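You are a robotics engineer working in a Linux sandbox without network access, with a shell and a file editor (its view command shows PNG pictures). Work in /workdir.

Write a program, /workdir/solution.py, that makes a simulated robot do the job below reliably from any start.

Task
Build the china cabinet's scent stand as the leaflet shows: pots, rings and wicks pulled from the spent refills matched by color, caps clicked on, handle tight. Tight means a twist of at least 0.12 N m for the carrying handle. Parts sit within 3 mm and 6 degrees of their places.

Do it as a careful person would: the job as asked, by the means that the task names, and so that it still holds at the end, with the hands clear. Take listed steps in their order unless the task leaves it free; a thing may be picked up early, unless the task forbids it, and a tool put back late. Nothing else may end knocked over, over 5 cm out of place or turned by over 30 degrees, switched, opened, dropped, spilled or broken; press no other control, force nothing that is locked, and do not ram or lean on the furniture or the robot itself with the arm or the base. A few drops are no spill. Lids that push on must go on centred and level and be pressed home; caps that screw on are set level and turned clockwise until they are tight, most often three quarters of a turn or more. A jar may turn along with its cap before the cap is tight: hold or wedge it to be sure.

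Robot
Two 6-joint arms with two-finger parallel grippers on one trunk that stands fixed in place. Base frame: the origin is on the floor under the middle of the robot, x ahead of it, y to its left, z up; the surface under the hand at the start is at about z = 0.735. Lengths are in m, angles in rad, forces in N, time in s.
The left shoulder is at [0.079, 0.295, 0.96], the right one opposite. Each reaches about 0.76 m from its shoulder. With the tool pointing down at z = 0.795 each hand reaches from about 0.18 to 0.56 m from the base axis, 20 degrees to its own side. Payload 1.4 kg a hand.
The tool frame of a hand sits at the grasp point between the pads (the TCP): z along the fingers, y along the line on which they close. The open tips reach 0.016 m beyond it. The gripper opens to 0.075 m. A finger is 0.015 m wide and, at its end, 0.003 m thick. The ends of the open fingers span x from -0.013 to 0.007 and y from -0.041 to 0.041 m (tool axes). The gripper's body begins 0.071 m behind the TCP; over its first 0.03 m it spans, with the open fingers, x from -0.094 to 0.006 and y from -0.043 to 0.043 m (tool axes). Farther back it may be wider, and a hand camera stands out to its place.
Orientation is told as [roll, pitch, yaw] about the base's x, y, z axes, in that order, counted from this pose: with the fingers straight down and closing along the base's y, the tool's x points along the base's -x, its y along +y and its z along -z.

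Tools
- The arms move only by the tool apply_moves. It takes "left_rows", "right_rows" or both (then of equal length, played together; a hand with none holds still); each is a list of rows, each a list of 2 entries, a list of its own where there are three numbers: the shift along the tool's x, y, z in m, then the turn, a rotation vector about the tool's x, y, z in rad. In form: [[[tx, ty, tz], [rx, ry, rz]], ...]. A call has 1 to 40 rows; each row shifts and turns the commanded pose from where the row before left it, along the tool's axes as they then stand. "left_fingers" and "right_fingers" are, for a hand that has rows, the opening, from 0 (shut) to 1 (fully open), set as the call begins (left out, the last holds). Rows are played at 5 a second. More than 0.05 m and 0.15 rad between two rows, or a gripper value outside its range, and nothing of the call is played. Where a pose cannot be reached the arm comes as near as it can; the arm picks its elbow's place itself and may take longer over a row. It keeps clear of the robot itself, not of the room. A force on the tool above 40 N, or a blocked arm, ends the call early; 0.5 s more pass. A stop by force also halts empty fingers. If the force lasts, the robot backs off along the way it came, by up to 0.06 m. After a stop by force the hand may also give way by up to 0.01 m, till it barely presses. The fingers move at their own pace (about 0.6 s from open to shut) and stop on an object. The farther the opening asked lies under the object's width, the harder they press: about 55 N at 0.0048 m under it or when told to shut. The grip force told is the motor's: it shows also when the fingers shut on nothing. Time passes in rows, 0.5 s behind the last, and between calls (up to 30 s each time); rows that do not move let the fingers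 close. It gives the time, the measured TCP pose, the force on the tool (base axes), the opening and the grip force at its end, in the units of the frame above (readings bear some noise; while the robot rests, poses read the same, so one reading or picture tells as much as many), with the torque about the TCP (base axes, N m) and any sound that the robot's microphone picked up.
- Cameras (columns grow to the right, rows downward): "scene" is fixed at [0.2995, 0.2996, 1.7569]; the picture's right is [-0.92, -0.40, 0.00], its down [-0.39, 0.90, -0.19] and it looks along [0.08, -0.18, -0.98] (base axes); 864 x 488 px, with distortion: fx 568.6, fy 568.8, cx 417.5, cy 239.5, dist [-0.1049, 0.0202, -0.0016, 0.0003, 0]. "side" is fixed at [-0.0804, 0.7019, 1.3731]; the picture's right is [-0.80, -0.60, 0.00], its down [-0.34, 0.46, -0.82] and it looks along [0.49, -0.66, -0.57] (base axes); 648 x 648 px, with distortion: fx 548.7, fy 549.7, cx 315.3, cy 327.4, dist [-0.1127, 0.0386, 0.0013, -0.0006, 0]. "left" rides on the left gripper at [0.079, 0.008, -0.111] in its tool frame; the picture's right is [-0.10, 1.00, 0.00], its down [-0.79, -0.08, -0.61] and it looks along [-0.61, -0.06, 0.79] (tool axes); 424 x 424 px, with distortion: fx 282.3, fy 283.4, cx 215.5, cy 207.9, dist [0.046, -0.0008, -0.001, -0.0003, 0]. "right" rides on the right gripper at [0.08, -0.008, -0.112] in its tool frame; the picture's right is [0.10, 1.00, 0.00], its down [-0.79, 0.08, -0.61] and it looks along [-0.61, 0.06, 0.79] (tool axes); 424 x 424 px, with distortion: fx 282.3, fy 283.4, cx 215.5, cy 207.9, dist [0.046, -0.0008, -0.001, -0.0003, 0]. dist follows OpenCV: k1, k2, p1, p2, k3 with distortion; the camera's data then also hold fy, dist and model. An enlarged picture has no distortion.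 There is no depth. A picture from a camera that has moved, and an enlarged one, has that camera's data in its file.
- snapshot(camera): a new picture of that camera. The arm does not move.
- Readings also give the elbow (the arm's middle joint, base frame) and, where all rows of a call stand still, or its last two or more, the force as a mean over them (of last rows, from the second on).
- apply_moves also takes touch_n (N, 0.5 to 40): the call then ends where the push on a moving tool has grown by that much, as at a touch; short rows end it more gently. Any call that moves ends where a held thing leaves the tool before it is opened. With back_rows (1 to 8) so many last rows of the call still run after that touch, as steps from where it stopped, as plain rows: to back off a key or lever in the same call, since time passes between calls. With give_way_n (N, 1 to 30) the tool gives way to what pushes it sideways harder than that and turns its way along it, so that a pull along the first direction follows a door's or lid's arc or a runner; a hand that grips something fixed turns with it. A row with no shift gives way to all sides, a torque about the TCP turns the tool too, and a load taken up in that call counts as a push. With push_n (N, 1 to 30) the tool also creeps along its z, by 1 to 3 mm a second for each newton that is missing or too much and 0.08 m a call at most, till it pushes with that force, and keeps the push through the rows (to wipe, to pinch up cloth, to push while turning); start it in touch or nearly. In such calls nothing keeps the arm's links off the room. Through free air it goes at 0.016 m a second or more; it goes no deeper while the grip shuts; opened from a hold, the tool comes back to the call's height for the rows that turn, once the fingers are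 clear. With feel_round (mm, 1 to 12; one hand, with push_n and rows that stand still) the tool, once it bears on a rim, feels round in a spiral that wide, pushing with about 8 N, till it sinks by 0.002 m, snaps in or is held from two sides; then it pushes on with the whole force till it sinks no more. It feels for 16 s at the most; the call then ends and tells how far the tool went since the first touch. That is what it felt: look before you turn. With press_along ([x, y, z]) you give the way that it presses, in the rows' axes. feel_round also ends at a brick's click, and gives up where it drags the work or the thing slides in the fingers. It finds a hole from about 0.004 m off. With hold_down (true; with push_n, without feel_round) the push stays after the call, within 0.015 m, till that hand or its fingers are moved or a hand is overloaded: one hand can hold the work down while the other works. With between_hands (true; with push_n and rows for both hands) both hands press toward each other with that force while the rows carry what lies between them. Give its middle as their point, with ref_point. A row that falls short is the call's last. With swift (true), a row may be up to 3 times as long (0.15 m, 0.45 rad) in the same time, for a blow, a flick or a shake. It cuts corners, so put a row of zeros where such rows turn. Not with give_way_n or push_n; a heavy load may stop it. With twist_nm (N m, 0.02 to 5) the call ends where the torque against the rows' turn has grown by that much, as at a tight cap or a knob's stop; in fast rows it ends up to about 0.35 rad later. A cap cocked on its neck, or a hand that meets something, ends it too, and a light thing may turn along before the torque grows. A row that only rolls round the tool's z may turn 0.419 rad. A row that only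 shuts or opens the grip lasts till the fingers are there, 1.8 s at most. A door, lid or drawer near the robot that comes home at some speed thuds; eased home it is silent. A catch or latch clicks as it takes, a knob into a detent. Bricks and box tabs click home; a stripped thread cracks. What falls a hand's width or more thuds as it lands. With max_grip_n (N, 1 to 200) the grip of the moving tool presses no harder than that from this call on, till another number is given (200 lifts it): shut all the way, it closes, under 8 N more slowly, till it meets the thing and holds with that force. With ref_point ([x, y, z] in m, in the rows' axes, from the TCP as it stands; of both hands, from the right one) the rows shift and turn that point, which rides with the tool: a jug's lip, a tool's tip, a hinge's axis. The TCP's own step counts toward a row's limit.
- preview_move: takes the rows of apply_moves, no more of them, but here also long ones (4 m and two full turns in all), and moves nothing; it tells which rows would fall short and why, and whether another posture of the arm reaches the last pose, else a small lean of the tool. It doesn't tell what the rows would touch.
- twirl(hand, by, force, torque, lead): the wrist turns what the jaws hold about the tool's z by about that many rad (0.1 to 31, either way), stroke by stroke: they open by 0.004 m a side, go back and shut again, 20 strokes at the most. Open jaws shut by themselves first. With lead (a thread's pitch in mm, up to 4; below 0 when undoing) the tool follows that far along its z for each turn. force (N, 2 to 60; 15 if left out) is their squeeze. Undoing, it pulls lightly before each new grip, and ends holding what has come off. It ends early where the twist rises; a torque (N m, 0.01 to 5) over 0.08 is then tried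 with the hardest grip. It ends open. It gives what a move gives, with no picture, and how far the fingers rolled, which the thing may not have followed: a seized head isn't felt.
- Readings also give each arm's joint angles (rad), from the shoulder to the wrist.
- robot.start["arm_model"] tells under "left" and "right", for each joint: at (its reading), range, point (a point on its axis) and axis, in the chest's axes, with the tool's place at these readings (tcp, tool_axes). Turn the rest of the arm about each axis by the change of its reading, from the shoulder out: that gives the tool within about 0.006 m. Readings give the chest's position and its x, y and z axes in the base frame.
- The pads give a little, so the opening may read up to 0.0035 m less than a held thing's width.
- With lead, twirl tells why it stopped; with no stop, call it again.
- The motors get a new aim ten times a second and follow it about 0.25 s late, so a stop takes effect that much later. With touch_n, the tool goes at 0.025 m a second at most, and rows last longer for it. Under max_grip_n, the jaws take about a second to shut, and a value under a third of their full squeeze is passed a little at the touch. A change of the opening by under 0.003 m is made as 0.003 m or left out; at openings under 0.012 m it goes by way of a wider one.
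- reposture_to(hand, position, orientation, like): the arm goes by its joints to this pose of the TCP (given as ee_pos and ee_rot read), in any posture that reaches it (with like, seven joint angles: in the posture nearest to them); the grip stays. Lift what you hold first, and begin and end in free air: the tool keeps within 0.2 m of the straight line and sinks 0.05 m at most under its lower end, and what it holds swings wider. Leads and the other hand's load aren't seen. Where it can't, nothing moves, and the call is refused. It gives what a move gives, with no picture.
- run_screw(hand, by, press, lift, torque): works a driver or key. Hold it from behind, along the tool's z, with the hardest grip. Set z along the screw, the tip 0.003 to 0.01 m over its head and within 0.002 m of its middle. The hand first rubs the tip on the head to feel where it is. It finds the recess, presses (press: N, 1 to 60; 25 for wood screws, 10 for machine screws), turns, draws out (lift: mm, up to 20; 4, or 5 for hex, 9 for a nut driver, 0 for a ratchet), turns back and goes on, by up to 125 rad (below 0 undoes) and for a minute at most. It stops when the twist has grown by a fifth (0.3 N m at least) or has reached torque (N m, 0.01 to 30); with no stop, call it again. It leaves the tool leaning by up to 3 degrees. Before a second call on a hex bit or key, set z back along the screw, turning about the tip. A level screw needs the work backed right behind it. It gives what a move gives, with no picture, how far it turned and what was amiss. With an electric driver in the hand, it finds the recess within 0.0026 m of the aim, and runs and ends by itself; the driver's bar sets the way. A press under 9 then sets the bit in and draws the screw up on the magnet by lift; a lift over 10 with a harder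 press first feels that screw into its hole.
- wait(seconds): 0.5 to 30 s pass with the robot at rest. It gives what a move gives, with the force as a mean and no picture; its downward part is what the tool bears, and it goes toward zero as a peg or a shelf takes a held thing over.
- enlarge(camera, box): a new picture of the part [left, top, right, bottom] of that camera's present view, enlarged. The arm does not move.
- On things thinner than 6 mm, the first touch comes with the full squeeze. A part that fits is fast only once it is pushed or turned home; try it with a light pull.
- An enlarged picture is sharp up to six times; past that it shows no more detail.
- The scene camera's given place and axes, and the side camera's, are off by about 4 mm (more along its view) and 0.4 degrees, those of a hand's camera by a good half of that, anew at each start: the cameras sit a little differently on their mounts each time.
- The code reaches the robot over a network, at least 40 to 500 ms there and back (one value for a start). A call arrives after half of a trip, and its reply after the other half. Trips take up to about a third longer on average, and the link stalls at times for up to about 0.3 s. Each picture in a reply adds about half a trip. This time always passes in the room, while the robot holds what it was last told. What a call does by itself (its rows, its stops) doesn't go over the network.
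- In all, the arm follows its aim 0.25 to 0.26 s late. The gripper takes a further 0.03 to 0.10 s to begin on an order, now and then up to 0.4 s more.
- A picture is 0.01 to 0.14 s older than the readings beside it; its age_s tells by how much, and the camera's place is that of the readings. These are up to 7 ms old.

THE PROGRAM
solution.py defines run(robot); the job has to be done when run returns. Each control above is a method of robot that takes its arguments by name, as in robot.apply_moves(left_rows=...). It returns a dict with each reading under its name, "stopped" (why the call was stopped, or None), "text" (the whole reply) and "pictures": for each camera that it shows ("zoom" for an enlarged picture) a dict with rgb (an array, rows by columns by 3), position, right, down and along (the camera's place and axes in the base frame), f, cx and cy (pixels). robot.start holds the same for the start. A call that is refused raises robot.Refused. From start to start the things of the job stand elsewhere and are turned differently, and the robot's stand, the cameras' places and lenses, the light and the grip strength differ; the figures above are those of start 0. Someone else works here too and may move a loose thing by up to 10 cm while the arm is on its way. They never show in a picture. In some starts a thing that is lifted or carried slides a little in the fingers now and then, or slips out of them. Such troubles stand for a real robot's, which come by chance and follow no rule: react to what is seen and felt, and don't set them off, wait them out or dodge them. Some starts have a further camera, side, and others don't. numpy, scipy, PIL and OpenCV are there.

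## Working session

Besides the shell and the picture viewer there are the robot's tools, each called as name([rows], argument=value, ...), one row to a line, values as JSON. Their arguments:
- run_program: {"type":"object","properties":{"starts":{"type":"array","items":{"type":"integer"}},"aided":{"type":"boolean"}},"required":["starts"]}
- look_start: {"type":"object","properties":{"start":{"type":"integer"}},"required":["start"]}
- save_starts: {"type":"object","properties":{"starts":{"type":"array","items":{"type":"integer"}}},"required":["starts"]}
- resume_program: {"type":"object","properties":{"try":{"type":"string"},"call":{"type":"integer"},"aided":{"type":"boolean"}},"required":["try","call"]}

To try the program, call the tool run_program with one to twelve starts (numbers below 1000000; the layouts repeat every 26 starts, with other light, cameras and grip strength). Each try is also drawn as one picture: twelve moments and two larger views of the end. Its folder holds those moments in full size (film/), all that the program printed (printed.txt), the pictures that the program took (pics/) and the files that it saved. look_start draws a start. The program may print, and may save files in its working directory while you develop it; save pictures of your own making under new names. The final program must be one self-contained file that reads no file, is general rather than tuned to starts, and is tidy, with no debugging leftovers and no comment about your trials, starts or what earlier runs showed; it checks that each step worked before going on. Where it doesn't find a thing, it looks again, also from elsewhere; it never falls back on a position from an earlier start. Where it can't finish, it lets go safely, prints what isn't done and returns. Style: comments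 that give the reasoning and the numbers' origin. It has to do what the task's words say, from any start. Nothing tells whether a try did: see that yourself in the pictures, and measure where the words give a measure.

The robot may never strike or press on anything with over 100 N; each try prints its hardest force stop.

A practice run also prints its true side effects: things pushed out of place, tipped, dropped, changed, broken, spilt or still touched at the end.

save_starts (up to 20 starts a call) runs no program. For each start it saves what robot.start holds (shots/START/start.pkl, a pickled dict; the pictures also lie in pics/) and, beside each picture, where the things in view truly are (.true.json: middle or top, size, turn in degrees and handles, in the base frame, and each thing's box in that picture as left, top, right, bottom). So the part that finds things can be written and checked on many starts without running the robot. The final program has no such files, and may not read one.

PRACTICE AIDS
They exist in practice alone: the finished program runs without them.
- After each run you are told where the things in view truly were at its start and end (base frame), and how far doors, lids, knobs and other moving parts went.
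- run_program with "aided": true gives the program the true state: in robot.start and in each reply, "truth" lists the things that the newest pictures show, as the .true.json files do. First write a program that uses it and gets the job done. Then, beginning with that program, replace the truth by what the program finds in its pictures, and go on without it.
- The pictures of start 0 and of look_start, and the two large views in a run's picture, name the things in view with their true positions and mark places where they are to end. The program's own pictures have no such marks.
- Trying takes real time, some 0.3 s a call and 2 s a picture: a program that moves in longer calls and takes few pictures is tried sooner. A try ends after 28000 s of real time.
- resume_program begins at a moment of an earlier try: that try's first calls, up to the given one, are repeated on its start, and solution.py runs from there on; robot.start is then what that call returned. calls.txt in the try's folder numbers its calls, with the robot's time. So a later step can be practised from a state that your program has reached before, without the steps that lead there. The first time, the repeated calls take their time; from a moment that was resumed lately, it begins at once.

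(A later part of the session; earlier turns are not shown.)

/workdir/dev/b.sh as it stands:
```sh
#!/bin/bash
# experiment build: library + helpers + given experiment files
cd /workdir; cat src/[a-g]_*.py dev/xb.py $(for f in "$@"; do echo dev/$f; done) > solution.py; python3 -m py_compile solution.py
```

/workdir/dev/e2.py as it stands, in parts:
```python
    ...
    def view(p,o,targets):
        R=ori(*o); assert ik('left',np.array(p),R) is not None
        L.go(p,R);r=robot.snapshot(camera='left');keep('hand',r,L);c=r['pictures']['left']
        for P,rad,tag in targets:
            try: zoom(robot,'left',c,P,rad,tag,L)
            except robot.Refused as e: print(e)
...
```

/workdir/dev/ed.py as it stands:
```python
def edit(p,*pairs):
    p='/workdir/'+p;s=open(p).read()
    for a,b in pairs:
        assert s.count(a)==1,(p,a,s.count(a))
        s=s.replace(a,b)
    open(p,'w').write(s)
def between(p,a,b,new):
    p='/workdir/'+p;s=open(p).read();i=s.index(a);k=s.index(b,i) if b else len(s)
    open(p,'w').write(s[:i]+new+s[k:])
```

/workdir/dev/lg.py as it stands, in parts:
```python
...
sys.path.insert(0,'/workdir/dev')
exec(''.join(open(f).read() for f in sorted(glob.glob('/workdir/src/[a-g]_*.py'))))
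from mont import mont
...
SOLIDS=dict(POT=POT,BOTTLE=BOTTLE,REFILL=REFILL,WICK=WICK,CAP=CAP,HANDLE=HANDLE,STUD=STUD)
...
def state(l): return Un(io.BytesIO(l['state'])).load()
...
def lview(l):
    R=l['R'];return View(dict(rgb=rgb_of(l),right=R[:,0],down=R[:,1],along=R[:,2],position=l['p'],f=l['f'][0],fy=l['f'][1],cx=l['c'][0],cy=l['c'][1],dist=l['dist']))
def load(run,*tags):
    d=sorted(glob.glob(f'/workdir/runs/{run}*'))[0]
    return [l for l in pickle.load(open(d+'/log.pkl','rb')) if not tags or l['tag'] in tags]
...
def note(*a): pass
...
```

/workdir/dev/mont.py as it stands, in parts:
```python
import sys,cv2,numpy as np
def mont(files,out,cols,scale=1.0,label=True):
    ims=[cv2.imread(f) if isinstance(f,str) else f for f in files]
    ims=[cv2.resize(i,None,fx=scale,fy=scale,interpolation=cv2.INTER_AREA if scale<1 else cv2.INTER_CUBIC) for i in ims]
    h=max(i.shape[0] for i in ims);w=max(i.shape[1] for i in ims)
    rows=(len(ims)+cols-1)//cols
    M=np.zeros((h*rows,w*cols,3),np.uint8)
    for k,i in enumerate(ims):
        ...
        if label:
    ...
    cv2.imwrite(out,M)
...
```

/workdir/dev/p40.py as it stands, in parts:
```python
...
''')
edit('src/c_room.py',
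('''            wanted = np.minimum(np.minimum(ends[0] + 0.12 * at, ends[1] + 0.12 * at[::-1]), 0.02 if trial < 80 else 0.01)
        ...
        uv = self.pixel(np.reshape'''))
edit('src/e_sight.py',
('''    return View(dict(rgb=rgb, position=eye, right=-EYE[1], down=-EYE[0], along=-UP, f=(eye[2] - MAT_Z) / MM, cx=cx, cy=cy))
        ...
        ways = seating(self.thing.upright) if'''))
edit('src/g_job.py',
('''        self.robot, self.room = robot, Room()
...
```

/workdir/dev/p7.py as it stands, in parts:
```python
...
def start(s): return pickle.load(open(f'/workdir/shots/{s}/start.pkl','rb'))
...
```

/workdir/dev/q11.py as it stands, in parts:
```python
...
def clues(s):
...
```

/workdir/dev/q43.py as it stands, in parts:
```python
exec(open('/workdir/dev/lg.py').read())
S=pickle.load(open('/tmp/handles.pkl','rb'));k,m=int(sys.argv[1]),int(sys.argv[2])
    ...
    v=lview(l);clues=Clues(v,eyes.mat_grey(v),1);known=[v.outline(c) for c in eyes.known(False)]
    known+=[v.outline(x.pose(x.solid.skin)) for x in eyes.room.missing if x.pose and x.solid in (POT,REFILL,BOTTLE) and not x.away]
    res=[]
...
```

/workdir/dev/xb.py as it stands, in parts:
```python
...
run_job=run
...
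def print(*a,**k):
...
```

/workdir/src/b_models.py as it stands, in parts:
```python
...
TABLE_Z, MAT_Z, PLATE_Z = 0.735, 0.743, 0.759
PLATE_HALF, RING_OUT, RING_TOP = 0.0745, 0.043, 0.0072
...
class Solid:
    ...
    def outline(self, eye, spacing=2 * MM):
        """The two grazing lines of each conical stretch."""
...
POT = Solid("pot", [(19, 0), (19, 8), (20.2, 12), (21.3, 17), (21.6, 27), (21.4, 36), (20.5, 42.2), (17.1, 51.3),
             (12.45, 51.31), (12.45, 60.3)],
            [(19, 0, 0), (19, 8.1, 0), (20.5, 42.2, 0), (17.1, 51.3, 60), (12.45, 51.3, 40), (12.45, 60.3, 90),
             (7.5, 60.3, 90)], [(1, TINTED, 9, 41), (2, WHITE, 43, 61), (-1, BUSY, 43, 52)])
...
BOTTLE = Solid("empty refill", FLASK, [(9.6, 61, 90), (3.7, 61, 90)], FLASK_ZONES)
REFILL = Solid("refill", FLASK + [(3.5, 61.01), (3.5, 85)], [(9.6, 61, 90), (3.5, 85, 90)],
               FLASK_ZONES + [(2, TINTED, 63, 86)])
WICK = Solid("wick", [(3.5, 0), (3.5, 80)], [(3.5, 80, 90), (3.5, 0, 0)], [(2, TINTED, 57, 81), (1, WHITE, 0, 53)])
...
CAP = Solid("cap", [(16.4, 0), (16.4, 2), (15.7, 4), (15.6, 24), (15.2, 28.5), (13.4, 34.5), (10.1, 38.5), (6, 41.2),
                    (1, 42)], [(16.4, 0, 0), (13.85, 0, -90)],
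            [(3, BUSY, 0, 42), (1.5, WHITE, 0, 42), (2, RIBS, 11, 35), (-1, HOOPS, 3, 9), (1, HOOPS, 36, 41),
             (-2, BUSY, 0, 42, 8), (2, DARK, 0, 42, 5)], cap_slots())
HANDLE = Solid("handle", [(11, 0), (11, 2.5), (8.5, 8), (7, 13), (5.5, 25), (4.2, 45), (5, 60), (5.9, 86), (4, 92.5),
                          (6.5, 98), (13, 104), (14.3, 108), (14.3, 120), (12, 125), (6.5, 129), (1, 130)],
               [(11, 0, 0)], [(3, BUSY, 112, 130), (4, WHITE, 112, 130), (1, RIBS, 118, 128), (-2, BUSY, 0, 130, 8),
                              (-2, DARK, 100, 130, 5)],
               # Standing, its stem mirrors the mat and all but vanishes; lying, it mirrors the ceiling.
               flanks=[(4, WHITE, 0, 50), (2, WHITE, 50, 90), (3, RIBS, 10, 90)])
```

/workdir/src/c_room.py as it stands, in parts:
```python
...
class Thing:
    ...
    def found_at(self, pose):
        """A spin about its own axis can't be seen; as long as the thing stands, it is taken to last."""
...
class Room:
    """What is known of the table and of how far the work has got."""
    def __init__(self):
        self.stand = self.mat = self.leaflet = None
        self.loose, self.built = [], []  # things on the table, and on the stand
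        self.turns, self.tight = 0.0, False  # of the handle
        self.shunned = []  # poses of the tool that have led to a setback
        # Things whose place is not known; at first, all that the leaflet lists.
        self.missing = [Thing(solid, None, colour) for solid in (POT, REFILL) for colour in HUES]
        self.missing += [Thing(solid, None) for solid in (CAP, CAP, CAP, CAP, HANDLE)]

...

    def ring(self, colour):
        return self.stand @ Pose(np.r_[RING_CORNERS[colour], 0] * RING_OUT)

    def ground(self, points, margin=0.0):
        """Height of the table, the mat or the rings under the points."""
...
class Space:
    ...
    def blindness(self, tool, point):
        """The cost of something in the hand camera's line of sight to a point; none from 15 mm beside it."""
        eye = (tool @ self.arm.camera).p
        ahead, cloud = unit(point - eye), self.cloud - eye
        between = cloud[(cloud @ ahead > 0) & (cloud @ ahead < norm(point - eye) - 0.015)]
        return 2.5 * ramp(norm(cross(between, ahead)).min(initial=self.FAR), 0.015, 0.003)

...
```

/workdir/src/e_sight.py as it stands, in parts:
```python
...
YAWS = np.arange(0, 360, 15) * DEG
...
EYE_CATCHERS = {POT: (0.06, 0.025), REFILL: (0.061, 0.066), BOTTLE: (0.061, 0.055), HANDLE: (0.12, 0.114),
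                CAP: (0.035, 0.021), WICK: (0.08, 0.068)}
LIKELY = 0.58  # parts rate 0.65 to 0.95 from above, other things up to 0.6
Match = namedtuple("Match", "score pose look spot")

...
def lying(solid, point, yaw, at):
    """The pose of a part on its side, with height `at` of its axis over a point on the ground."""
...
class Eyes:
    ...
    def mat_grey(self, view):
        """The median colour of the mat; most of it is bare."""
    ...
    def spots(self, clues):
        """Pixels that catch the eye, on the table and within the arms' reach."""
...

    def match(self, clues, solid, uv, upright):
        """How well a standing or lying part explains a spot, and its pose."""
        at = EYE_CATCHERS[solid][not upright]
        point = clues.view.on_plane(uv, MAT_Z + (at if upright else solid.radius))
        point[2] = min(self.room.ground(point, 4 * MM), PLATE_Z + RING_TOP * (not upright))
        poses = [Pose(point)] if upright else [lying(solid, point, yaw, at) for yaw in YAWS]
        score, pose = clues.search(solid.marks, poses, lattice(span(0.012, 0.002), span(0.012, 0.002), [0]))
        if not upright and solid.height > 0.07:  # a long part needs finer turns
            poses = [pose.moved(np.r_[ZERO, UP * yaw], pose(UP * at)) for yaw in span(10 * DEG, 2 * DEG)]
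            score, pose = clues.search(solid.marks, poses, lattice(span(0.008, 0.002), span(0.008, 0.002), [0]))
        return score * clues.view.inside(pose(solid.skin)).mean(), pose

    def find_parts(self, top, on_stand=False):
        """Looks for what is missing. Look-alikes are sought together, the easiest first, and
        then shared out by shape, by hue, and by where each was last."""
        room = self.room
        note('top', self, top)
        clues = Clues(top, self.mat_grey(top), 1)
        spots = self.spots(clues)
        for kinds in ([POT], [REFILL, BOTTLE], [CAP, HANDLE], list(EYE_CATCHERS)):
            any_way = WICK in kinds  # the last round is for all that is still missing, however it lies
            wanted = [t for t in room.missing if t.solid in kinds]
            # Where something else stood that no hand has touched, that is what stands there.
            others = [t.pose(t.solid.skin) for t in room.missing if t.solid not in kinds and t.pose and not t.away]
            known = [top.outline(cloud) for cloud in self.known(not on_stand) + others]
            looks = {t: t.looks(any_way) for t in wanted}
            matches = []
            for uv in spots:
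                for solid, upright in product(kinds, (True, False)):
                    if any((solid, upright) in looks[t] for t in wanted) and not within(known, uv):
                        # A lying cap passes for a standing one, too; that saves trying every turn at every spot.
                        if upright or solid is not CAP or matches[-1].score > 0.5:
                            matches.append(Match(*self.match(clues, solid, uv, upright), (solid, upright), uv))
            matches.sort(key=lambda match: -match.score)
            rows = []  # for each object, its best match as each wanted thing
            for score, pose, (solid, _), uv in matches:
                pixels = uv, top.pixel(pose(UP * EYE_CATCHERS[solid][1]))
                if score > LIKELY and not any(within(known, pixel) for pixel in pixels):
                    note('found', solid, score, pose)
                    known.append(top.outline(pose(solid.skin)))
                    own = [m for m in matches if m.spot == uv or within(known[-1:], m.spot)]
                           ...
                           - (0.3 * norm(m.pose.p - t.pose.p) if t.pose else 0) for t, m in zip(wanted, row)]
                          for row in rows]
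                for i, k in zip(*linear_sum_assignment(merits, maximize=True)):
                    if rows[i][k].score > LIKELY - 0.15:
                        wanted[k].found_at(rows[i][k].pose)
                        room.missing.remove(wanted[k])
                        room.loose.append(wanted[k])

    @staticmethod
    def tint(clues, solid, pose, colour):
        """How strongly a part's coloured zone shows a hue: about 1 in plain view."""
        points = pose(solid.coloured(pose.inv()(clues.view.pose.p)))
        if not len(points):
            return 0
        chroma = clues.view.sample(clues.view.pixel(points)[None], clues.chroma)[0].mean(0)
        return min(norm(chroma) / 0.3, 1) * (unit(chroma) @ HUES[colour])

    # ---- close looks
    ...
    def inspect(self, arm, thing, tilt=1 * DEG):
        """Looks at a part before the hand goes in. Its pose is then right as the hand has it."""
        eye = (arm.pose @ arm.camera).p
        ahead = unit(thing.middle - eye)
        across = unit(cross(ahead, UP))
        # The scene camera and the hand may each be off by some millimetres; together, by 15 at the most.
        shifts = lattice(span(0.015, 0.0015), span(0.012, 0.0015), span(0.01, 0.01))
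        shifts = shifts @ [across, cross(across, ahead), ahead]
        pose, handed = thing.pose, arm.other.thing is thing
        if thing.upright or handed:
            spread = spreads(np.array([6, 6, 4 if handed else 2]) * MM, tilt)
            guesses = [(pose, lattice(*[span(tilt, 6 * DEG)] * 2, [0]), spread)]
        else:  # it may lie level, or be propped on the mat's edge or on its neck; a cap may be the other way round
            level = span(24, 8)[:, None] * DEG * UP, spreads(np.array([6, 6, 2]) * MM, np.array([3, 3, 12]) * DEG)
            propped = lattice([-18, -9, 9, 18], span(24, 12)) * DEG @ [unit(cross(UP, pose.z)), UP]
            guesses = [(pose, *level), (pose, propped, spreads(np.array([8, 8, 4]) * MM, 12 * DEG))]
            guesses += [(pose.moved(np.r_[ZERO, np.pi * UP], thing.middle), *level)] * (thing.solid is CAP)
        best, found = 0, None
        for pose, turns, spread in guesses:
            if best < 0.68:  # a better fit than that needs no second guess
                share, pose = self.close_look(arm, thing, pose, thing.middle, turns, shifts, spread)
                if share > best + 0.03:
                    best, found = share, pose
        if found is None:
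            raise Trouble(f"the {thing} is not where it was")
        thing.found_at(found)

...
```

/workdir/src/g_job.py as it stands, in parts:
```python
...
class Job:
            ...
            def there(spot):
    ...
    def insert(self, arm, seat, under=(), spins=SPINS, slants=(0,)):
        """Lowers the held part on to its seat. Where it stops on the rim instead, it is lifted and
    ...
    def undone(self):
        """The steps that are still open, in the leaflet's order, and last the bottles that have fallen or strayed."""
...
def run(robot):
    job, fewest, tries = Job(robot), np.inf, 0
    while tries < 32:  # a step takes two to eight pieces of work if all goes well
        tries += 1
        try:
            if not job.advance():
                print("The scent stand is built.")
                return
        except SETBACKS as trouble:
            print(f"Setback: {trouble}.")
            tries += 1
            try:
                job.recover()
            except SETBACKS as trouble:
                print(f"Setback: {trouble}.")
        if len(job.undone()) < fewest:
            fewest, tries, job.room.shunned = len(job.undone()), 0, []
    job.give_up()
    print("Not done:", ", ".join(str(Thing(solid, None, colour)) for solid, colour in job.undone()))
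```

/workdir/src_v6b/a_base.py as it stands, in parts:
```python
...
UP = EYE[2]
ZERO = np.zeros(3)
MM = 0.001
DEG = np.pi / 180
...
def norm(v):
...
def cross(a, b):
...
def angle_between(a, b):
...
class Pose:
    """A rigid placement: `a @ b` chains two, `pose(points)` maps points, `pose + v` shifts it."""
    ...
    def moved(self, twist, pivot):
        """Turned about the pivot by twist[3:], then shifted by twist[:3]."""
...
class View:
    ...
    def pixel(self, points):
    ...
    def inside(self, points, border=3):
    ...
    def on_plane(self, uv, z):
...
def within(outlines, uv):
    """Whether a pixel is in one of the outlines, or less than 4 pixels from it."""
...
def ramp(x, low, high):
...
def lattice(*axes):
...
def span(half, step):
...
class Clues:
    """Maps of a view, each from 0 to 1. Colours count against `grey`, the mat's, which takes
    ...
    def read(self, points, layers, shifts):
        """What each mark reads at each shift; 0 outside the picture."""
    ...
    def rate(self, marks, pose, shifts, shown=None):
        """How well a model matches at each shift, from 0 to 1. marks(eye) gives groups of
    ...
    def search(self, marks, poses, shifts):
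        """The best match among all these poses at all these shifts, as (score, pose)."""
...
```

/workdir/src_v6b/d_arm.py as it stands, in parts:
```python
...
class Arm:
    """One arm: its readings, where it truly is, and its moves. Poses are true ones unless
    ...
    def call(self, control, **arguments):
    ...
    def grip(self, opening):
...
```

```bash
cd /workdir; sed -i 's/and not x.away/and not getattr(x,"away",0)/' dev/q43.py; (for k in 0 2; do OMP_NUM_THREADS=1 python3 dev/q43.py $k 4 > tmp/a$k.txt 2>&1 & done; wait); cat tmp/a0.txt tmp/a2.txt | sort -k3,3 -s
cat > dev/q44.py <<'E'
exec(open('/workdir/dev/lg.py').read())
run,n,solid=sys.argv[1],int(sys.argv[2]),SOLIDS[sys.argv[3]];x,y=map(float,sys.argv[4:6])
l=[l for l in load(run,'top') if l['n']>=n][0];eyes,=state(l);v=lview(l);clues=Clues(v,eyes.mat_grey(v),1)
for uv in eyes.spots(clues):
    if norm(v.on_plane(uv,MAT_Z+.02)[:2]-[x,y])<.04:
        at=EYE_CATCHERS[solid][1];point=v.on_plane(uv,MAT_Z+solid.radius);point[2]=min(eyes.room.ground(point,4*MM),PLATE_Z+RING_TOP)
        sh=lattice(span(0.012,0.002),span(0.012,0.002),[0])
        print(uv,'U %.2f'%eyes.match(clues,solid,uv,True)[-2],' '.join(f"{yaw/DEG:.0f}:{clues.rate(solid.marks,lying(solid,point,yaw,at),sh).max():.2f}" for yaw in YAWS))
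E
python3 dev/q44.py 038_start221 437 CAP 0.62 -0.226; python3 dev/q44.py 038_start210 120 POT 0.39 -0.09
```

```text
027_start91 614 L right 0.77 (20mm) wrong U 0.59 wrong L 0.23
034_start58 122 L right 0.79 (20mm) wrong U 0.63 wrong L 0.61
034_start75 96 L right 0.78 (9mm) wrong U 0.63 wrong L 0.68
034_start58 79 L right 0.74 (16mm) wrong U 0.69 wrong L 0.60
034_start75 55 L right 0.68 (22mm) wrong U 0.64 wrong L 0.68
038_start228 748 L right 0.82 (19mm) wrong U 0.63 wrong L 0.66
031_start113 754 U right 0.73 (6mm) wrong U 0.61 wrong L 0.65
034_start75 139 U right 0.80 (9mm) wrong U 0.63 wrong L 0.68
038_start228 734 U right 0.74 (3mm) wrong U 0.49 wrong L 0.65
031_start124 769 U right 0.77 (10mm) wrong U 0.41 wrong L 0.51
038_start221 1028 U right 0.73 (1mm) wrong U 0.39 wrong L 0.47
(np.int64(876), np.int64(339)) U 0.72 0:0.66 15:0.59 30:0.56 45:0.53 60:0.53 75:0.53 90:0.52 105:0.55 120:0.57 135:0.63 150:0.72 165:0.76 180:0.71 195:0.62 210:0.61 225:0.60 240:0.55 255:0.54 270:0.54 285:0.55 300:0.56 315:0.59 330:0.67 345:0.69
(np.int64(879), np.int64(317)) U 0.76 0:0.61 15:0.54 30:0.51 45:0.50 60:0.53 75:0.52 90:0.51 105:0.46 120:0.48 135:0.52 150:0.59 165:0.60 180:0.56 195:0.50 210:0.50 225:0.50 240:0.51 255:0.51 270:0.49 285:0.49 300:0.47 315:0.54 330:0.62 345:0.63
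(np.int64(761), np.int64(576)) U 0.33 0:0.46 15:0.43 30:0.42 45:0.37 60:0.43 75:0.48 90:0.52 105:0.49 120:0.45 135:0.43 150:0.35 165:0.38 180:0.47 195:0.49 210:0.53 225:0.49 240:0.56 255:0.59 270:0.63 285:0.50 300:0.46 315:0.44 330:0.49 345:0.47
(np.int64(727), np.int64(568)) U 0.31 0:0.48 15:0.47 30:0.44 45:0.48 60:0.58 75:0.64 90:0.63 105:0.56 120:0.53 135:0.47 150:0.50 165:0.47 180:0.37 195:0.36 210:0.38 225:0.43 240:0.56 255:0.54 270:0.47 285:0.42 300:0.39 315:0.42 330:0.45 345:0.47
(np.int64(724), np.int64(609)) U 0.43 0:0.35 15:0.38 30:0.40 45:0.43 60:0.51 75:0.51 90:0.49 105:0.40 120:0.34 135:0.28 150:0.26 165:0.25 180:0.23 195:0.19 210:0.21 225:0.29 240:0.40 255:0.39 270:0.36 285:0.34 300:0.31 315:0.29 330:0.29 345:0.32
(np.int64(740), np.int64(586)) U 0.42 0:0.40 15:0.41 30:0.43 45:0.46 60:0.57 75:0.70 90:0.73 105:0.59 120:0.53 135:0.46 150:0.49 165:0.47 180:0.44 195:0.47 210:0.51 225:0.49 240:0.58 255:0.71 270:0.69 285:0.53 300:0.44 315:0.43 330:0.43 345:0.46
(np.int64(746), np.int64(611)) U 0.41 0:0.33 15:0.34 30:0.33 45:0.42 60:0.51 75:0.56 90:0.52 105:0.42 120:0.32 135:0.26 150:0.23 165:0.24 180:0.24 195:0.22 210:0.22 225:0.27 240:0.37 255:0.47 270:0.48 285:0.50 300:0.44 315:0.43 330:0.40 345:0.36
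```

```bash
cd /workdir; python3 - <<'E'
import sys;sys.path.insert(0,'dev')
from ed import *
edit('src/c_room.py',
('''        self.shunned = []  # poses of the tool that have led to a setback
''','''        self.shunned = []  # poses of the tool that have led to a setback
        self.refuted = []  # things as they were thought to be, where a close look has not found them so
'''),
('''    def ring(self, colour):''','''    def doubt(self, solid, pose):
        """What is taken off the score of a match that has been refuted. Rival readings of
        one object, such as a cap standing or lying, score within about 0.05 of each other."""
        return 0.06 * sum(t.solid is solid and norm(t.middle - pose(UP * solid.height / 2)) < 0.02
                          and angle_between(t.pose.z, pose.z) < 30 * DEG for t in self.refuted)

    def ring(self, colour):'''),
("return 2.5 * ramp(norm(cross(between","return 4 * ramp(norm(cross(between"))
between('src/e_sight.py','    def match(self, clues','    @staticmethod\n    def tint','''    def match(self, clues, solid, uv, upright):
        """How well a standing or lying part explains a spot."""
        def best(poses, reach):
            shifts, matches = lattice(span(reach, 0.002), span(reach, 0.002), [0]), []
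            for score, pose in (clues.search(solid.marks, [pose], shifts) for pose in poses):
                score *= clues.view.inside(pose(solid.skin)).mean()
                matches.append(Match(score - self.room.doubt(solid, pose), score, pose, (solid, upright), uv))
            return max(matches, key=lambda match: match.merit)

        at = EYE_CATCHERS[solid][not upright]
        point = clues.view.on_plane(uv, MAT_Z + (at if upright else solid.radius))
        point[2] = min(self.room.ground(point, 4 * MM), PLATE_Z + RING_TOP * (not upright))
        match = best([Pose(point)] if upright else [lying(solid, point, yaw, at) for yaw in YAWS], 0.012)
        if not upright and solid.height > 0.07:  # a long part needs finer turns
            turns = np.outer(span(10 * DEG, 2 * DEG), np.r_[ZERO, UP])
            match = best([match.pose.moved(twist, match.pose(UP * at)) for twist in turns], 0.008)
        return match

    def find_parts(self, top, on_stand=False):
        """Looks for what is missing. Look-alikes are sought together, the easiest first, and
        then shared out by shape, by hue, and by where each was last."""
        room = self.room
        note('top', self, top)
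        clues = Clues(top, self.mat_grey(top), 1)
        spots = self.spots(clues)
        for kinds in ([POT], [REFILL, BOTTLE], [CAP, HANDLE], list(EYE_CATCHERS)):
            any_way = WICK in kinds  # the last round is for all that is still missing, however it lies
            wanted = [t for t in room.missing if t.solid in kinds]
            # Where something else stood that no hand has touched, that is what stands there.
            others = [t.pose(t.solid.skin) for t in room.missing if t.solid not in kinds and t.pose and not t.away]
            plate = not on_stand and not any(t.away for t in wanted)  # what was carried may have fallen on it
            known = [top.outline(cloud) for cloud in self.known(plate) + others]
            looks = {t: t.looks(any_way) for t in wanted}
            matches = []
            for uv in spots:
                for solid, upright in product(kinds, (True, False)):
                    if any((solid, upright) in looks[t] for t in wanted) and not within(known, uv):
                        # A lying cap passes for a standing one, too; that saves trying every turn at every spot.
                        if upright or solid is not CAP or matches[-1].score > 0.5:
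                            matches.append(self.match(clues, solid, uv, upright))
            matches.sort(key=lambda match: -match.merit)
            rows = []  # for each object, its best match as each wanted thing
            for _, score, pose, (solid, _), uv in matches:
                pixels = uv, top.pixel(pose(UP * EYE_CATCHERS[solid][1]))
                if score > LIKELY and not any(within(known, pixel) for pixel in pixels):
                    note('found', solid, score, pose)
                    known.append(top.outline(pose(solid.skin)))
                    own = [m for m in matches if m.spot == uv or within(known[-1:], m.spot)]
                    none = Match(0, 0, pose, None, uv)
                    rows.append([next((m for m in own if m.look in looks[t]), none) for t in wanted])
            if rows:
                merits = [[m.merit + self.tint(clues, t.solid, m.pose, t.colour)
                           - (0.3 * norm(m.pose.p - t.pose.p) if t.pose else 0) for t, m in zip(wanted, row)]
                          for row in rows]
                for i, k in zip(*linear_sum_assignment(merits, maximize=True)):
                    if rows[i][k].score > LIKELY - 0.15:
                        wanted[k].found_at(rows[i][k].pose)
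                        room.missing.remove(wanted[k])
                        room.loose.append(wanted[k])

''')
edit('src/e_sight.py',('Match = namedtuple("Match", "score pose look spot")','Match = namedtuple("Match", "merit score pose look spot")  # the merit is the score less any doubt'),
('''        else:  # it may lie level, or be propped on the mat's edge or on its neck; a cap may be the other way round''','''        else:  # it may lie level, or be propped on the mat's edge or on its neck; a stout part may be end for end'''),
("*level)] * (thing.solid is CAP)","*level)] * (thing.solid in (CAP, POT))"),
('''        if found is None:
            raise''','''        if found is None:
            self.room.refuted.append(copy.copy(thing))
            raise'''))
edit('src/g_job.py',("fewest, tries, job.room.shunned = len(job.undone()), 0, []","fewest, tries, job.room.shunned, job.room.refuted = len(job.undone()), 0, [], []"))
E
cat >> dev/lg.py <<'E'
Room.refuted=[]
E
cat > dev/q45.py <<'E'
# replays logged surveys with the present code against the truth: q45.py k m run...
exec(open('/workdir/dev/lg.py').read())
import time
KIND={'pot':'pot','refill':'wick','empty refill':'refill','wick':'wick','cap':'cap','handle':'handle'}
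k,m=int(sys.argv[1]),int(sys.argv[2])
for d in sorted(d for p in sys.argv[3:] for d in glob.glob('/workdir/runs/'+p+'*'))[k::m]:
    if not os.path.exists(d+'/log.pkl'): continue
    out=[];t0=time.time();cnt=0;last=None
    for l in pickle.load(open(d+'/log.pkl','rb')):
        if l['tag']!='top' or not l['truth']: continue
        eyes,=state(l);room=eyes.room;room.refuted=[]
        key=sorted(tuple(np.round(t.pose.p,2)) for t in room.missing if t.pose and t.away)
        if not key or key==last: continue
        last=key;cnt+=1
        eyes.find_parts(lview(l));bad=[f'missing {t}' for t in room.missing]
        for t in room.loose:
            c=t.pose(UP*(0.045 if t.solid is REFILL else t.solid.height/2));T=[x for x in l['truth'] if KIND[t.solid.name] in x['name']]
            if not T or not t.away and t.solid not in (CAP,HANDLE): continue
            x=min(T,key=lambda x:norm(x['centre']-c));e=norm((x['centre']-c)[:2])
            if e<.02 and t.upright!=(x['tilt']<45) or e>=.02 and len(T)>=sum(KIND[o.solid.name]==KIND[t.solid.name] for o in room.things): bad.append(f"{t} {e*1e3:.0f}mm {'U' if t.upright else 'L'}/{x['tilt']}")
        if bad: out.append((l['n'],bad))
    print(os.path.basename(d),cnt,f'{(time.time()-t0)/max(cnt,1):.1f}s',out,flush=True)
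E
(for k in 0 1; do OMP_NUM_THREADS=1 timeout 570 python3 dev/q45.py $k 2 038 037 034 035 > tmp/a$k.txt 2>&1 & done; wait); cat tmp/a0.txt tmp/a1.txt | cut -c1-260
```

```text
034_start57 10 7.9s [(104, ['yellow empty refill 186mm L/0']), (129, ['yellow empty refill 187mm L/0']), (143, ['yellow empty refill 137mm L/0']), (156, ['yellow empty refill 107mm L/0']), (174, ['yellow empty refill 66mm L/0']), (187, ['yellow empty refill 84
034_start60 3 14.1s [(106, ['yellow empty refill 155mm L/0']), (134, ['yellow empty refill 155mm L/0']), (156, ['yellow empty refill 83mm L/0'])]
034_start69 11 14.0s [(389, ['missing purple wick', 'purple empty refill 135mm L/0'])]
034_start73 1 12.6s []
035_start53 5 11.0s [(111, ['yellow empty refill 108mm L/0']), (141, ['yellow empty refill 107mm L/0']), (161, ['yellow empty refill 101mm L/0']), (185, ['yellow empty refill 113mm L/0']), (207, ['yellow empty refill 113mm U/0'])]
035_start56 4 7.0s [(107, ['green empty refill 99mm L/0']), (129, ['green empty refill 99mm L/0']), (170, ['green empty refill 132mm L/0'])]
035_start61 9 15.2s []
035_start64 2 16.2s []
037_start135 8 2.4s []
034_start58 6 20.9s [(122, ['handle 20mm L/88']), (146, ['handle 22mm L/88'])]
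034_start63 7 13.4s [(120, ['green empty refill 84mm U/0']), (144, ['green empty refill 84mm U/0']), (180, ['green empty refill 84mm U/0']), (186, ['green empty refill 82mm U/0']), (198, ['green empty refill 84mm U/0']), (204, ['green empty refill 84mm U/0']),
034_start71 8 10.5s [(112, ['green empty refill 135mm L/0']), (137, ['green empty refill 135mm L/0']), (153, ['green empty refill 139mm L/0']), (168, ['green empty refill 140mm L/0']), (182, ['green empty refill 121mm L/0']), (196, ['green empty refill 136mm L
034_start75 5 20.6s [(55, ['handle 21mm L/92'])]
035_start55 3 8.0s [(102, ['yellow empty refill 218mm L/0']), (133, ['yellow empty refill 218mm L/0']), (159, ['yellow empty refill 113mm U/0'])]
035_start59 3 11.1s []
035_start62 3 11.7s []
```

```bash
cd /workdir; cat > dev/q46.py <<'E'
# q46.py srcdir out run... : the survey's results on logged overviews, for comparing two versions
import sys
exec(open('/workdir/dev/lg.py').read().replace('/workdir/src/','/workdir/'+sys.argv[1]+'/'))
R={}
for d in sorted(d for p in sys.argv[3:] for d in glob.glob('/workdir/runs/'+p+'*')):
    if not os.path.exists(d+'/log.pkl'): continue
    last=None;cnt=0
    for l in pickle.load(open(d+'/log.pkl','rb')):
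        if l['tag']!='top' or not l['truth']: continue
        eyes,=state(l);room=eyes.room;room.refuted=[]
        key=sorted(tuple(np.round(t.pose.p,2)) for t in room.missing if t.pose and t.away)
        if not key or key==last or '/03'+d.split('/03')[1][0] in ('/034','/035') and cnt>=3: continue
        last=key;cnt+=1;things=list(room.missing)
        eyes.find_parts(lview(l))
        R[os.path.basename(d),l['n']]=([(str(t),t.middle,t.pose.z) if t in room.loose else (str(t),None,None) for t in things],l['truth'])
    pickle.dump(R,open(sys.argv[2],'wb'))
E
OMP_NUM_THREADS=1 python3 dev/q46.py src_v6b tmp/old.pkl 038 037 034 035 > tmp/a0.txt 2>&1 & OMP_NUM_THREADS=1 python3 dev/q46.py src tmp/new.pkl 038 037 034 035 > tmp/a1.txt 2>&1; wait; cat tmp/a0.txt tmp/a1.txt
cat > dev/q47.py <<'E'
import pickle,numpy as np
A,B=(pickle.load(open(f'/workdir/tmp/{n}.pkl','rb')) for n in ('old','new'));print(len(A),len(B))
for k in A:
    if k not in B: continue
    for a,b in zip(A[k][0],B[k][0]):
        if (a[1] is None)!=(b[1] is None) or a[1] is not None and (np.linalg.norm(a[1]-b[1])>.006 or a[2]@b[2]<.97):
            T=[t for t in A[k][1] if a[0].split()[-1] in t['name']]
            def f(x):
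                if x[1] is None: return 'missing'
                t=min(T,key=lambda t:np.linalg.norm(t['centre']-x[1])) if T else None
                return f"{x[1].round(3)} {'U' if x[2][2]>.9 else 'L'}"+(f" true {np.linalg.norm(t['centre']-x[1])*1e3:.0f}mm tilt {t['tilt']}" if t else '')
            print(k,a[0],f(a),'->',f(b))
E
python3 dev/q47.py
```

```text
Still running in the background as job /tmp/bash_jobs.1000/444c4f183a87 (pid 11555).
```

```bash
cd /workdir; J=/tmp/bash_jobs.1000/444c4f183a87; ls $J; cat $J/rc 2>/dev/null; cat $J/stdout | cut -c1-220; cat $J/stderr | tail -5; pgrep -af q46
```

```text
pid
rc
stderr
stdout
waiter
0
154 154
('034_start58', 59) handle [0.572 0.085 0.757] L true 16mm tilt 92 -> [0.579 0.087 0.749] L true 15mm tilt 92
('034_start58', 79) handle [0.584 0.053 0.749] L true 23mm tilt 92 -> [0.586 0.046 0.749] L true 16mm tilt 92
('035_start55', 102) yellow empty refill missing -> [0.429 0.02  0.787] L true 218mm tilt 0
('035_start55', 133) yellow empty refill missing -> [0.427 0.021 0.787] L true 218mm tilt 0
('038_start210', 118) red pot missing -> [ 0.393 -0.088  0.788] L true 11mm tilt 99
('038_start210', 137) red pot missing -> [ 0.393 -0.088  0.788] L true 11mm tilt 99
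('038_start228', 734) handle [0.46  0.141 0.757] L true 72mm tilt 0 -> [0.474 0.192 0.808] U true 3mm tilt 0
('038_start228', 748) handle [0.392 0.074 0.757] L true 109mm tilt 80 -> [0.484 0.13  0.78 ] L true 19mm tilt 80
('038_start228', 762) handle [0.397 0.06  0.757] L true 112mm tilt 80 -> [0.483 0.128 0.78 ] L true 18mm tilt 80
('038_start228', 775) handle [0.395 0.067 0.757] L true 110mm tilt 80 -> [0.484 0.129 0.78 ] L true 18mm tilt 80
('038_start228', 788) handle [0.356 0.049 0.757] L true 152mm tilt 80 -> [0.484 0.13  0.78 ] L true 19mm tilt 80
('038_start228', 804) handle [0.398 0.065 0.757] L true 108mm tilt 80 -> [0.483 0.129 0.78 ] L true 19mm tilt 80
('038_start228', 817) handle [0.403 0.076 0.757] L true 99mm tilt 80 -> [0.483 0.129 0.78 ] L true 19mm tilt 80
('038_start228', 823) handle [0.364 0.059 0.757] L true 140mm tilt 80 -> [0.483 0.129 0.78 ] L true 19mm tilt 80
('038_start228', 839) handle [0.399 0.07  0.757] L true 105mm tilt 80 -> [0.485 0.131 0.78 ] L true 19mm tilt 80
('038_start228', 845) handle [0.399 0.07  0.757] L true 105mm tilt 80 -> [0.485 0.13  0.78 ] L true 19mm tilt 80
('038_start228', 857) handle [0.408 0.076 0.757] L true 94mm tilt 80 -> [0.485 0.13  0.78 ] L true 19mm tilt 80
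('038_start228', 887) handle [0.408 0.076 0.757] L true 94mm tilt 80 -> [0.485 0.125 0.78 ] L true 17mm tilt 80
('038_start228', 893) handle [0.407 0.076 0.757] L true 95mm tilt 80 -> [0.484 0.127 0.78 ] L true 18mm tilt 80
```

```bash
cd /workdir; cat > dev/e36.py <<'E'
import os,glob
def scenario(tag,n):
    for i in range(999):
        try: os.mkdir(f'/workdir/tmp/{tag}_{i}');return i%n
        except FileExistsError: pass
def restored(robot):
    class U2(pickle.Unpickler):
        def persistent_load(s,k): return SOLIDS.get(k)
        def find_class(s,m,n):
            if n in globals() and not m.startswith(('numpy','builtins','copyreg','collections','scipy')): return globals()[n]
            return super().find_class(m,n)
    C=pickle.load(open('/workdir/tmp/resumes.pkl','rb'))
    key=min(C,key=lambda k:abs(C[k][0]-robot.start['t']));print('SCEN from',key,C[key][0],robot.start['t'])
    eyes,=U2(io.BytesIO(C[key][1])).load()
    job=Job.__new__(Job);job.arms=eyes.arms;job.room=eyes.room;job.eyes=eyes;job.robot=robot;JOB[:]=[job]
    eyes.robot=robot;job.room.refuted=[];job.stale=True;job.trying=job.seat=None
    for a in job.arms: a.robot=robot
    job.arms[0].call('wait',seconds=.5)
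    return job
def inject(solid,shares):
    follow=Arm.follow;shares=list(shares)
    def faulty(arm,way,pace=1.0):
        if arm.thing and shares and arm.thing.solid is solid and arm.other.thing is not arm.thing:
            share=shares.pop(0);print(f'SCEN dropping {arm.thing} at {share}')
            n=max(2,min(int(share*len(way)),len(way)-4));follow(arm,way[:n],pace);thing=arm.thing;arm.thing=None
            play=arm.play;arm.play=lambda aims,**k: play(aims,0.05);follow(arm,way[n-1:n+2],1);del arm.play
            arm.thing=thing;arm.grip(0)
        follow(arm,way,pace)
    Arm.follow=faulty
def main(robot):
    global Job
    job=restored(robot);S=eval(open('/workdir/tmp/scen.txt').read())
    inject(HANDLE,S[scenario(S[0],len(S)-1)+1])
    real=Job;LIMIT[:]=[600,3000]
    class Job:
        clasp=real.clasp
        def __new__(c,r): return job
    run_job(robot)
E
cat > dev/mkres.py <<'E'
# the last survey before the handle step of each logged run
exec(open('/workdir/dev/lg.py').read())
C={}
for d in sorted(d for p in sys.argv[1:] for d in glob.glob('/workdir/runs/'+p+'*')):
    for l in pickle.load(open(d+'/log.pkl','rb')):
        if l['tag']=='top' and len(state(l)[0].room.built)==12:
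            t=[float(x.split()[1]) for x in open(d+'/calls.txt') if x.split()[0]==str(l['n'])][0]
            C[os.path.basename(d),l['n']]=(t,l['state']);print(os.path.basename(d),l['n'],t);break
pickle.dump(C,open('/workdir/tmp/resumes.pkl','wb'))
E
python3 dev/mkres.py 037 038; echo "['h1',[]]" > tmp/scen.txt; dev/b.sh e36.py
```

```text
037_start135 726 1480.6
037_start151 665 1034.9
037_start153 774 1289.8
037_start179 787 1103.9
038_start203 737 1186.5
038_start205 642 1107.2
038_start210 830 1506.3
038_start217 716 1149.9
038_start221 1005 1554.6
038_start223 799 1301.7
038_start228 712 1311.7
038_start233 762 1190.1
```

resume_program(try="038_start228", call=712, aided=true)

```text
start 228: the program ran to its end; ended at 1540 s after 95 calls; force stops 0; side effects: none; picture: runs/039_start228/film.png
truly, at the start (base frame, m): yellow scent pot middle [0.348, -0.092, 0.773], turned -108.0 degrees; yellow wick middle [0.415, 0.282, 0.788], turned -99.0 degrees; purple scent pot middle [0.4, 0.192, 0.773], turned -90.0 degrees; purple wick middle [0.415, -0.188, 0.788], turned -93.0 degrees; red scent pot middle [0.468, -0.113, 0.773], turned -87.0 degrees; red wick middle [0.49, 0.377, 0.788], turned -87.0 degrees; green scent pot middle [0.478, 0.239, 0.773], turned 2.0 degrees; green wick middle [0.49, -0.283, 0.788], turned -81.0 degrees; pierced cap middle [0.589, 0.202, 0.759], turned -32.0 degrees; pierced cap middle [0.638, -0.043, 0.759], turned -139.0 degrees; pierced cap middle [0.608, 0.28, 0.759], turned 153.0 degrees; pierced cap middle [0.641, -0.175, 0.759], turned -152.0 degrees; carrying handle middle [0.615, 0.047, 0.808], turned 0.0 degrees; lilac refill bottle middle [0.415, -0.188, 0.773], turned -93.0 degrees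; lemon refill bottle middle [0.415, 0.282, 0.773], turned -99.0 degrees; pine refill bottle middle [0.49, -0.283, 0.773], turned -81.0 degrees
truly, at the end (base frame, m): yellow scent pot middle [0.523, 0.09, 0.789], turned -84.0 degrees; yellow wick middle [0.524, 0.089, 0.807], turned -117.0 degrees; purple scent pot middle [0.524, 0.004, 0.789], turned -114.0 degrees; purple wick middle [0.524, 0.004, 0.807], turned -61.0 degrees; red scent pot middle [0.438, 0.091, 0.789], turned -63.0 degrees; red wick middle [0.438, 0.091, 0.807], turned -130.0 degrees; green scent pot middle [0.438, 0.004, 0.789], turned -23.0 degrees; green wick middle [0.437, 0.004, 0.807], turned -34.0 degrees; pierced cap middle [0.523, 0.09, 0.832], turned 137.0 degrees; pierced cap middle [0.438, 0.004, 0.832], turned -36.0 degrees; pierced cap middle [0.524, 0.004, 0.832], turned 30.0 degrees; pierced cap middle [0.438, 0.091, 0.832], turned -162.0 degrees; carrying handle middle [0.481, 0.047, 0.827], turned 32.0 degrees; lemon refill bottle middle [0.417, 0.283, 0.773], turned -101.0 degrees; cherry refill bottle middle [0.495, 0.378, 0.773], turned -91.0 degrees; lilac refill bottle middle [0.418, -0.188, 0.773], turned -96.0 degrees
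 SCEN from ('038_start228', 712) 1311.7 1311.7
[  95 t 1537 r 2090 c  17] The scent stand is built.
```

```bash
cd /workdir; python3 - <<'E'
import sys;sys.path.insert(0,'dev')
from ed import *
edit('dev/e36.py',("            share=shares.pop(0);print(","            share=shares.pop(0)\n            if share is None: return follow(arm,way,pace)\n            print("))
E
echo "['h2',[.15],[.6],[None,.5],[None,1.0]]" > tmp/scen.txt; dev/b.sh e36.py; grep -E 'handle|stand left' runs/039_start228/notes.txt | cut -c1-6,27-190
```

```text
[   6  plan handle left cost 1.5 at [0.6116 0.0511 0.808 ] rest [0.4673 0.1988 0.857 ]
[   9    close left handle  score 0.89 share 0.64/138 moved [ 0.2 -0.2  0. ] [ 0.1  0.3 -0. ] est-true [-3.2  4.   0. ] tilt 0.3/0 yaw -15/0.0
[  13  clasp left handle lean 42 w 0.0276
[  16    close left handle held score 0.77 share 0.65/131 moved [ 0.   0.2 -0.8] [ 0.5 -0.3 -0. ] est-true [-3.8  6.7 -0.5] tilt 1.3/1 yaw -50/12.0
[  20  down left handle [0.4677 0.2004 0.743 ]
[  26  plan handle left cost 0.0 at [0.4699 0.197  0.808 ] rest None
[  29    close left handle  score 0.68 share 0.65/188 moved [-1.4  1.6 -0.1] [ 0.5 -0.2 -0. ] est-true [-3.5  5.6 -0.1] tilt 0.5/0 yaw -110/12.0
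[  32  clasp left handle lean 20 w 0.0278
[  35    stand left moved [-0.5 -1.5 -0.4]
[  36    close left handle held score 0.84 share 0.61/173 moved [-0.1 -0.2  0. ] [ 0.1 -1.1  0. ] est-true [-1.7  2.3 -0.5] tilt 1.0/0 yaw -180/30.0
[  38    stand left moved [0.7 0.1 0.5]
[  44  above left handle lean 19 miss [ 1.1  0.5 13.3]
[  48  lowered handle height 0.6 miss [-1.4 -0.4]
```

resume_program(try="038_start228", call=712, aided=true)

```text
start 228: the program ran to its end; ended at 1560 s after 108 calls; force stops 0; side effects: none; picture: runs/040_start228/film.png
truly, at the start (base frame, m): yellow scent pot middle [0.348, -0.092, 0.773], turned -108.0 degrees; yellow wick middle [0.415, 0.282, 0.788], turned -99.0 degrees; purple scent pot middle [0.4, 0.192, 0.773], turned -90.0 degrees; purple wick middle [0.415, -0.188, 0.788], turned -93.0 degrees; red scent pot middle [0.468, -0.113, 0.773], turned -87.0 degrees; red wick middle [0.49, 0.377, 0.788], turned -87.0 degrees; green scent pot middle [0.478, 0.239, 0.773], turned 2.0 degrees; green wick middle [0.49, -0.283, 0.788], turned -81.0 degrees; pierced cap middle [0.589, 0.202, 0.759], turned -32.0 degrees; pierced cap middle [0.638, -0.043, 0.759], turned -139.0 degrees; pierced cap middle [0.608, 0.28, 0.759], turned 153.0 degrees; pierced cap middle [0.641, -0.175, 0.759], turned -152.0 degrees; carrying handle middle [0.615, 0.047, 0.808], turned 0.0 degrees; lilac refill bottle middle [0.415, -0.188, 0.773], turned -93.0 degrees; lemon refill bottle middle [0.415, 0.282, 0.773], turned -99.0 degrees; pine refill bottle middle [0.49, -0.283, 0.773], turned -81.0 degrees
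truly, at the end (base frame, m): yellow scent pot middle [0.523, 0.09, 0.789], turned -84.0 degrees; yellow wick middle [0.524, 0.089, 0.807], turned -117.0 degrees; purple scent pot middle [0.524, 0.004, 0.789], turned -113.0 degrees; purple wick middle [0.524, 0.004, 0.807], turned -61.0 degrees; red scent pot middle [0.438, 0.09, 0.789], turned -63.0 degrees; red wick middle [0.437, 0.09, 0.807], turned -130.0 degrees; green scent pot middle [0.438, 0.004, 0.789], turned -23.0 degrees; green wick middle [0.437, 0.003, 0.807], turned -34.0 degrees; pierced cap middle [0.523, 0.09, 0.832], turned 137.0 degrees; pierced cap middle [0.438, 0.004, 0.832], turned -36.0 degrees; pierced cap middle [0.524, 0.004, 0.832], turned 31.0 degrees; pierced cap middle [0.438, 0.09, 0.832], turned -162.0 degrees; carrying handle middle [0.481, 0.047, 0.827], turned 52.0 degrees; lemon refill bottle middle [0.417, 0.283, 0.773], turned -101.0 degrees; cherry refill bottle middle [0.495, 0.378, 0.773], turned -91.0 degrees; lilac refill bottle middle [0.418, -0.188, 0.773], turned -96.0 degrees
 SCEN from ('038_start228', 712) 1311.7 1311.7
[  16 t 1334 r   30 c   3] SCEN dropping handle at 0.15
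[  19 t 1340 r   38 c   3] Setback: the handle has slipped from the left hand.
[ 108 t 1557 r  418 c  14] The scent stand is built.
```

resume_program(try="038_start228", call=712, aided=true)

```text
start 228: the program ran to its end; ended at 1542 s after 97 calls; force stops 0; side effects: none; picture: runs/041_start228/film.png
truly, at the start (base frame, m): yellow scent pot middle [0.348, -0.092, 0.773], turned -108.0 degrees; yellow wick middle [0.415, 0.282, 0.788], turned -99.0 degrees; purple scent pot middle [0.4, 0.192, 0.773], turned -90.0 degrees; purple wick middle [0.415, -0.188, 0.788], turned -93.0 degrees; red scent pot middle [0.468, -0.113, 0.773], turned -87.0 degrees; red wick middle [0.49, 0.377, 0.788], turned -87.0 degrees; green scent pot middle [0.478, 0.239, 0.773], turned 2.0 degrees; green wick middle [0.49, -0.283, 0.788], turned -81.0 degrees; pierced cap middle [0.589, 0.202, 0.759], turned -32.0 degrees; pierced cap middle [0.638, -0.043, 0.759], turned -139.0 degrees; pierced cap middle [0.608, 0.28, 0.759], turned 153.0 degrees; pierced cap middle [0.641, -0.175, 0.759], turned -152.0 degrees; carrying handle middle [0.615, 0.047, 0.808], turned 0.0 degrees; lilac refill bottle middle [0.415, -0.188, 0.773], turned -93.0 degrees; lemon refill bottle middle [0.415, 0.282, 0.773], turned -99.0 degrees; pine refill bottle middle [0.49, -0.283, 0.773], turned -81.0 degrees
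truly, at the end (base frame, m): yellow scent pot middle [0.523, 0.089, 0.789], turned -84.0 degrees; yellow wick middle [0.524, 0.089, 0.807], turned -116.0 degrees; purple scent pot middle [0.524, 0.004, 0.789], turned -113.0 degrees; purple wick middle [0.524, 0.004, 0.807], turned -61.0 degrees; red scent pot middle [0.438, 0.09, 0.789], turned -63.0 degrees; red wick middle [0.438, 0.09, 0.807], turned -130.0 degrees; green scent pot middle [0.438, 0.004, 0.789], turned -23.0 degrees; green wick middle [0.437, 0.003, 0.807], turned -34.0 degrees; pierced cap middle [0.523, 0.089, 0.832], turned 137.0 degrees; pierced cap middle [0.438, 0.004, 0.832], turned -36.0 degrees; pierced cap middle [0.524, 0.004, 0.832], turned 30.0 degrees; pierced cap middle [0.438, 0.09, 0.832], turned -162.0 degrees; carrying handle middle [0.481, 0.047, 0.827], turned -12.0 degrees; lemon refill bottle middle [0.417, 0.283, 0.773], turned -101.0 degrees; cherry refill bottle middle [0.495, 0.378, 0.773], turned -91.0 degrees; lilac refill bottle middle [0.418, -0.188, 0.773], turned -96.0 degrees
 SCEN from ('038_start228', 712) 1311.7 1311.7
[  16 t 1335 r   27 c   3] SCEN dropping handle at 0.6
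[  19 t 1340 r   36 c   3] Setback: the handle has slipped from the left hand.
[  97 t 1539 r  362 c  14] The scent stand is built.
```

resume_program(try="038_start228", call=712, aided=true)

```text
start 228: the program ran to its end; ended at 1664 s after 157 calls; force stops 0; side effects: none; picture: runs/042_start228/film.png
truly, at the start (base frame, m): yellow scent pot middle [0.348, -0.092, 0.773], turned -108.0 degrees; yellow wick middle [0.415, 0.282, 0.788], turned -99.0 degrees; purple scent pot middle [0.4, 0.192, 0.773], turned -90.0 degrees; purple wick middle [0.415, -0.188, 0.788], turned -93.0 degrees; red scent pot middle [0.468, -0.113, 0.773], turned -87.0 degrees; red wick middle [0.49, 0.377, 0.788], turned -87.0 degrees; green scent pot middle [0.478, 0.239, 0.773], turned 2.0 degrees; green wick middle [0.49, -0.283, 0.788], turned -81.0 degrees; pierced cap middle [0.589, 0.202, 0.759], turned -32.0 degrees; pierced cap middle [0.638, -0.043, 0.759], turned -139.0 degrees; pierced cap middle [0.608, 0.28, 0.759], turned 153.0 degrees; pierced cap middle [0.641, -0.175, 0.759], turned -152.0 degrees; carrying handle middle [0.615, 0.047, 0.808], turned 0.0 degrees; lilac refill bottle middle [0.415, -0.188, 0.773], turned -93.0 degrees; lemon refill bottle middle [0.415, 0.282, 0.773], turned -99.0 degrees; pine refill bottle middle [0.49, -0.283, 0.773], turned -81.0 degrees
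truly, at the end (base frame, m): yellow scent pot middle [0.523, 0.09, 0.789], turned -84.0 degrees; yellow wick middle [0.524, 0.089, 0.807], turned -113.0 degrees; purple scent pot middle [0.524, 0.004, 0.789], turned -113.0 degrees; purple wick middle [0.524, 0.004, 0.807], turned -61.0 degrees; red scent pot middle [0.438, 0.091, 0.789], turned -63.0 degrees; red wick middle [0.437, 0.091, 0.807], turned -130.0 degrees; green scent pot middle [0.438, 0.004, 0.789], turned -23.0 degrees; pierced cap middle [0.523, 0.09, 0.832], turned 137.0 degrees; pierced cap middle [0.438, 0.004, 0.832], turned -36.0 degrees; pierced cap middle [0.524, 0.004, 0.832], turned 30.0 degrees; pierced cap middle [0.438, 0.091, 0.832], turned -162.0 degrees; carrying handle middle [0.481, 0.047, 0.827], turned -144.0 degrees; lemon refill bottle middle [0.416, 0.284, 0.773], turned -103.0 degrees; cherry refill bottle middle [0.495, 0.378, 0.773], turned -91.0 degrees; lilac refill bottle middle [0.418, -0.188, 0.773], turned -96.0 degrees; pine refill bottle middle [0.494, -0.283, 0.773], turned -79.0 degrees
 SCEN from ('038_start228', 712) 1311.7 1311.7
[  35 t 1370 r   77 c  10] SCEN dropping handle at 0.5
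[  38 t 1376 r   84 c  10] Setback: the handle has slipped from the left hand.
[ 157 t 1661 r  473 c  38] The scent stand is built.
```

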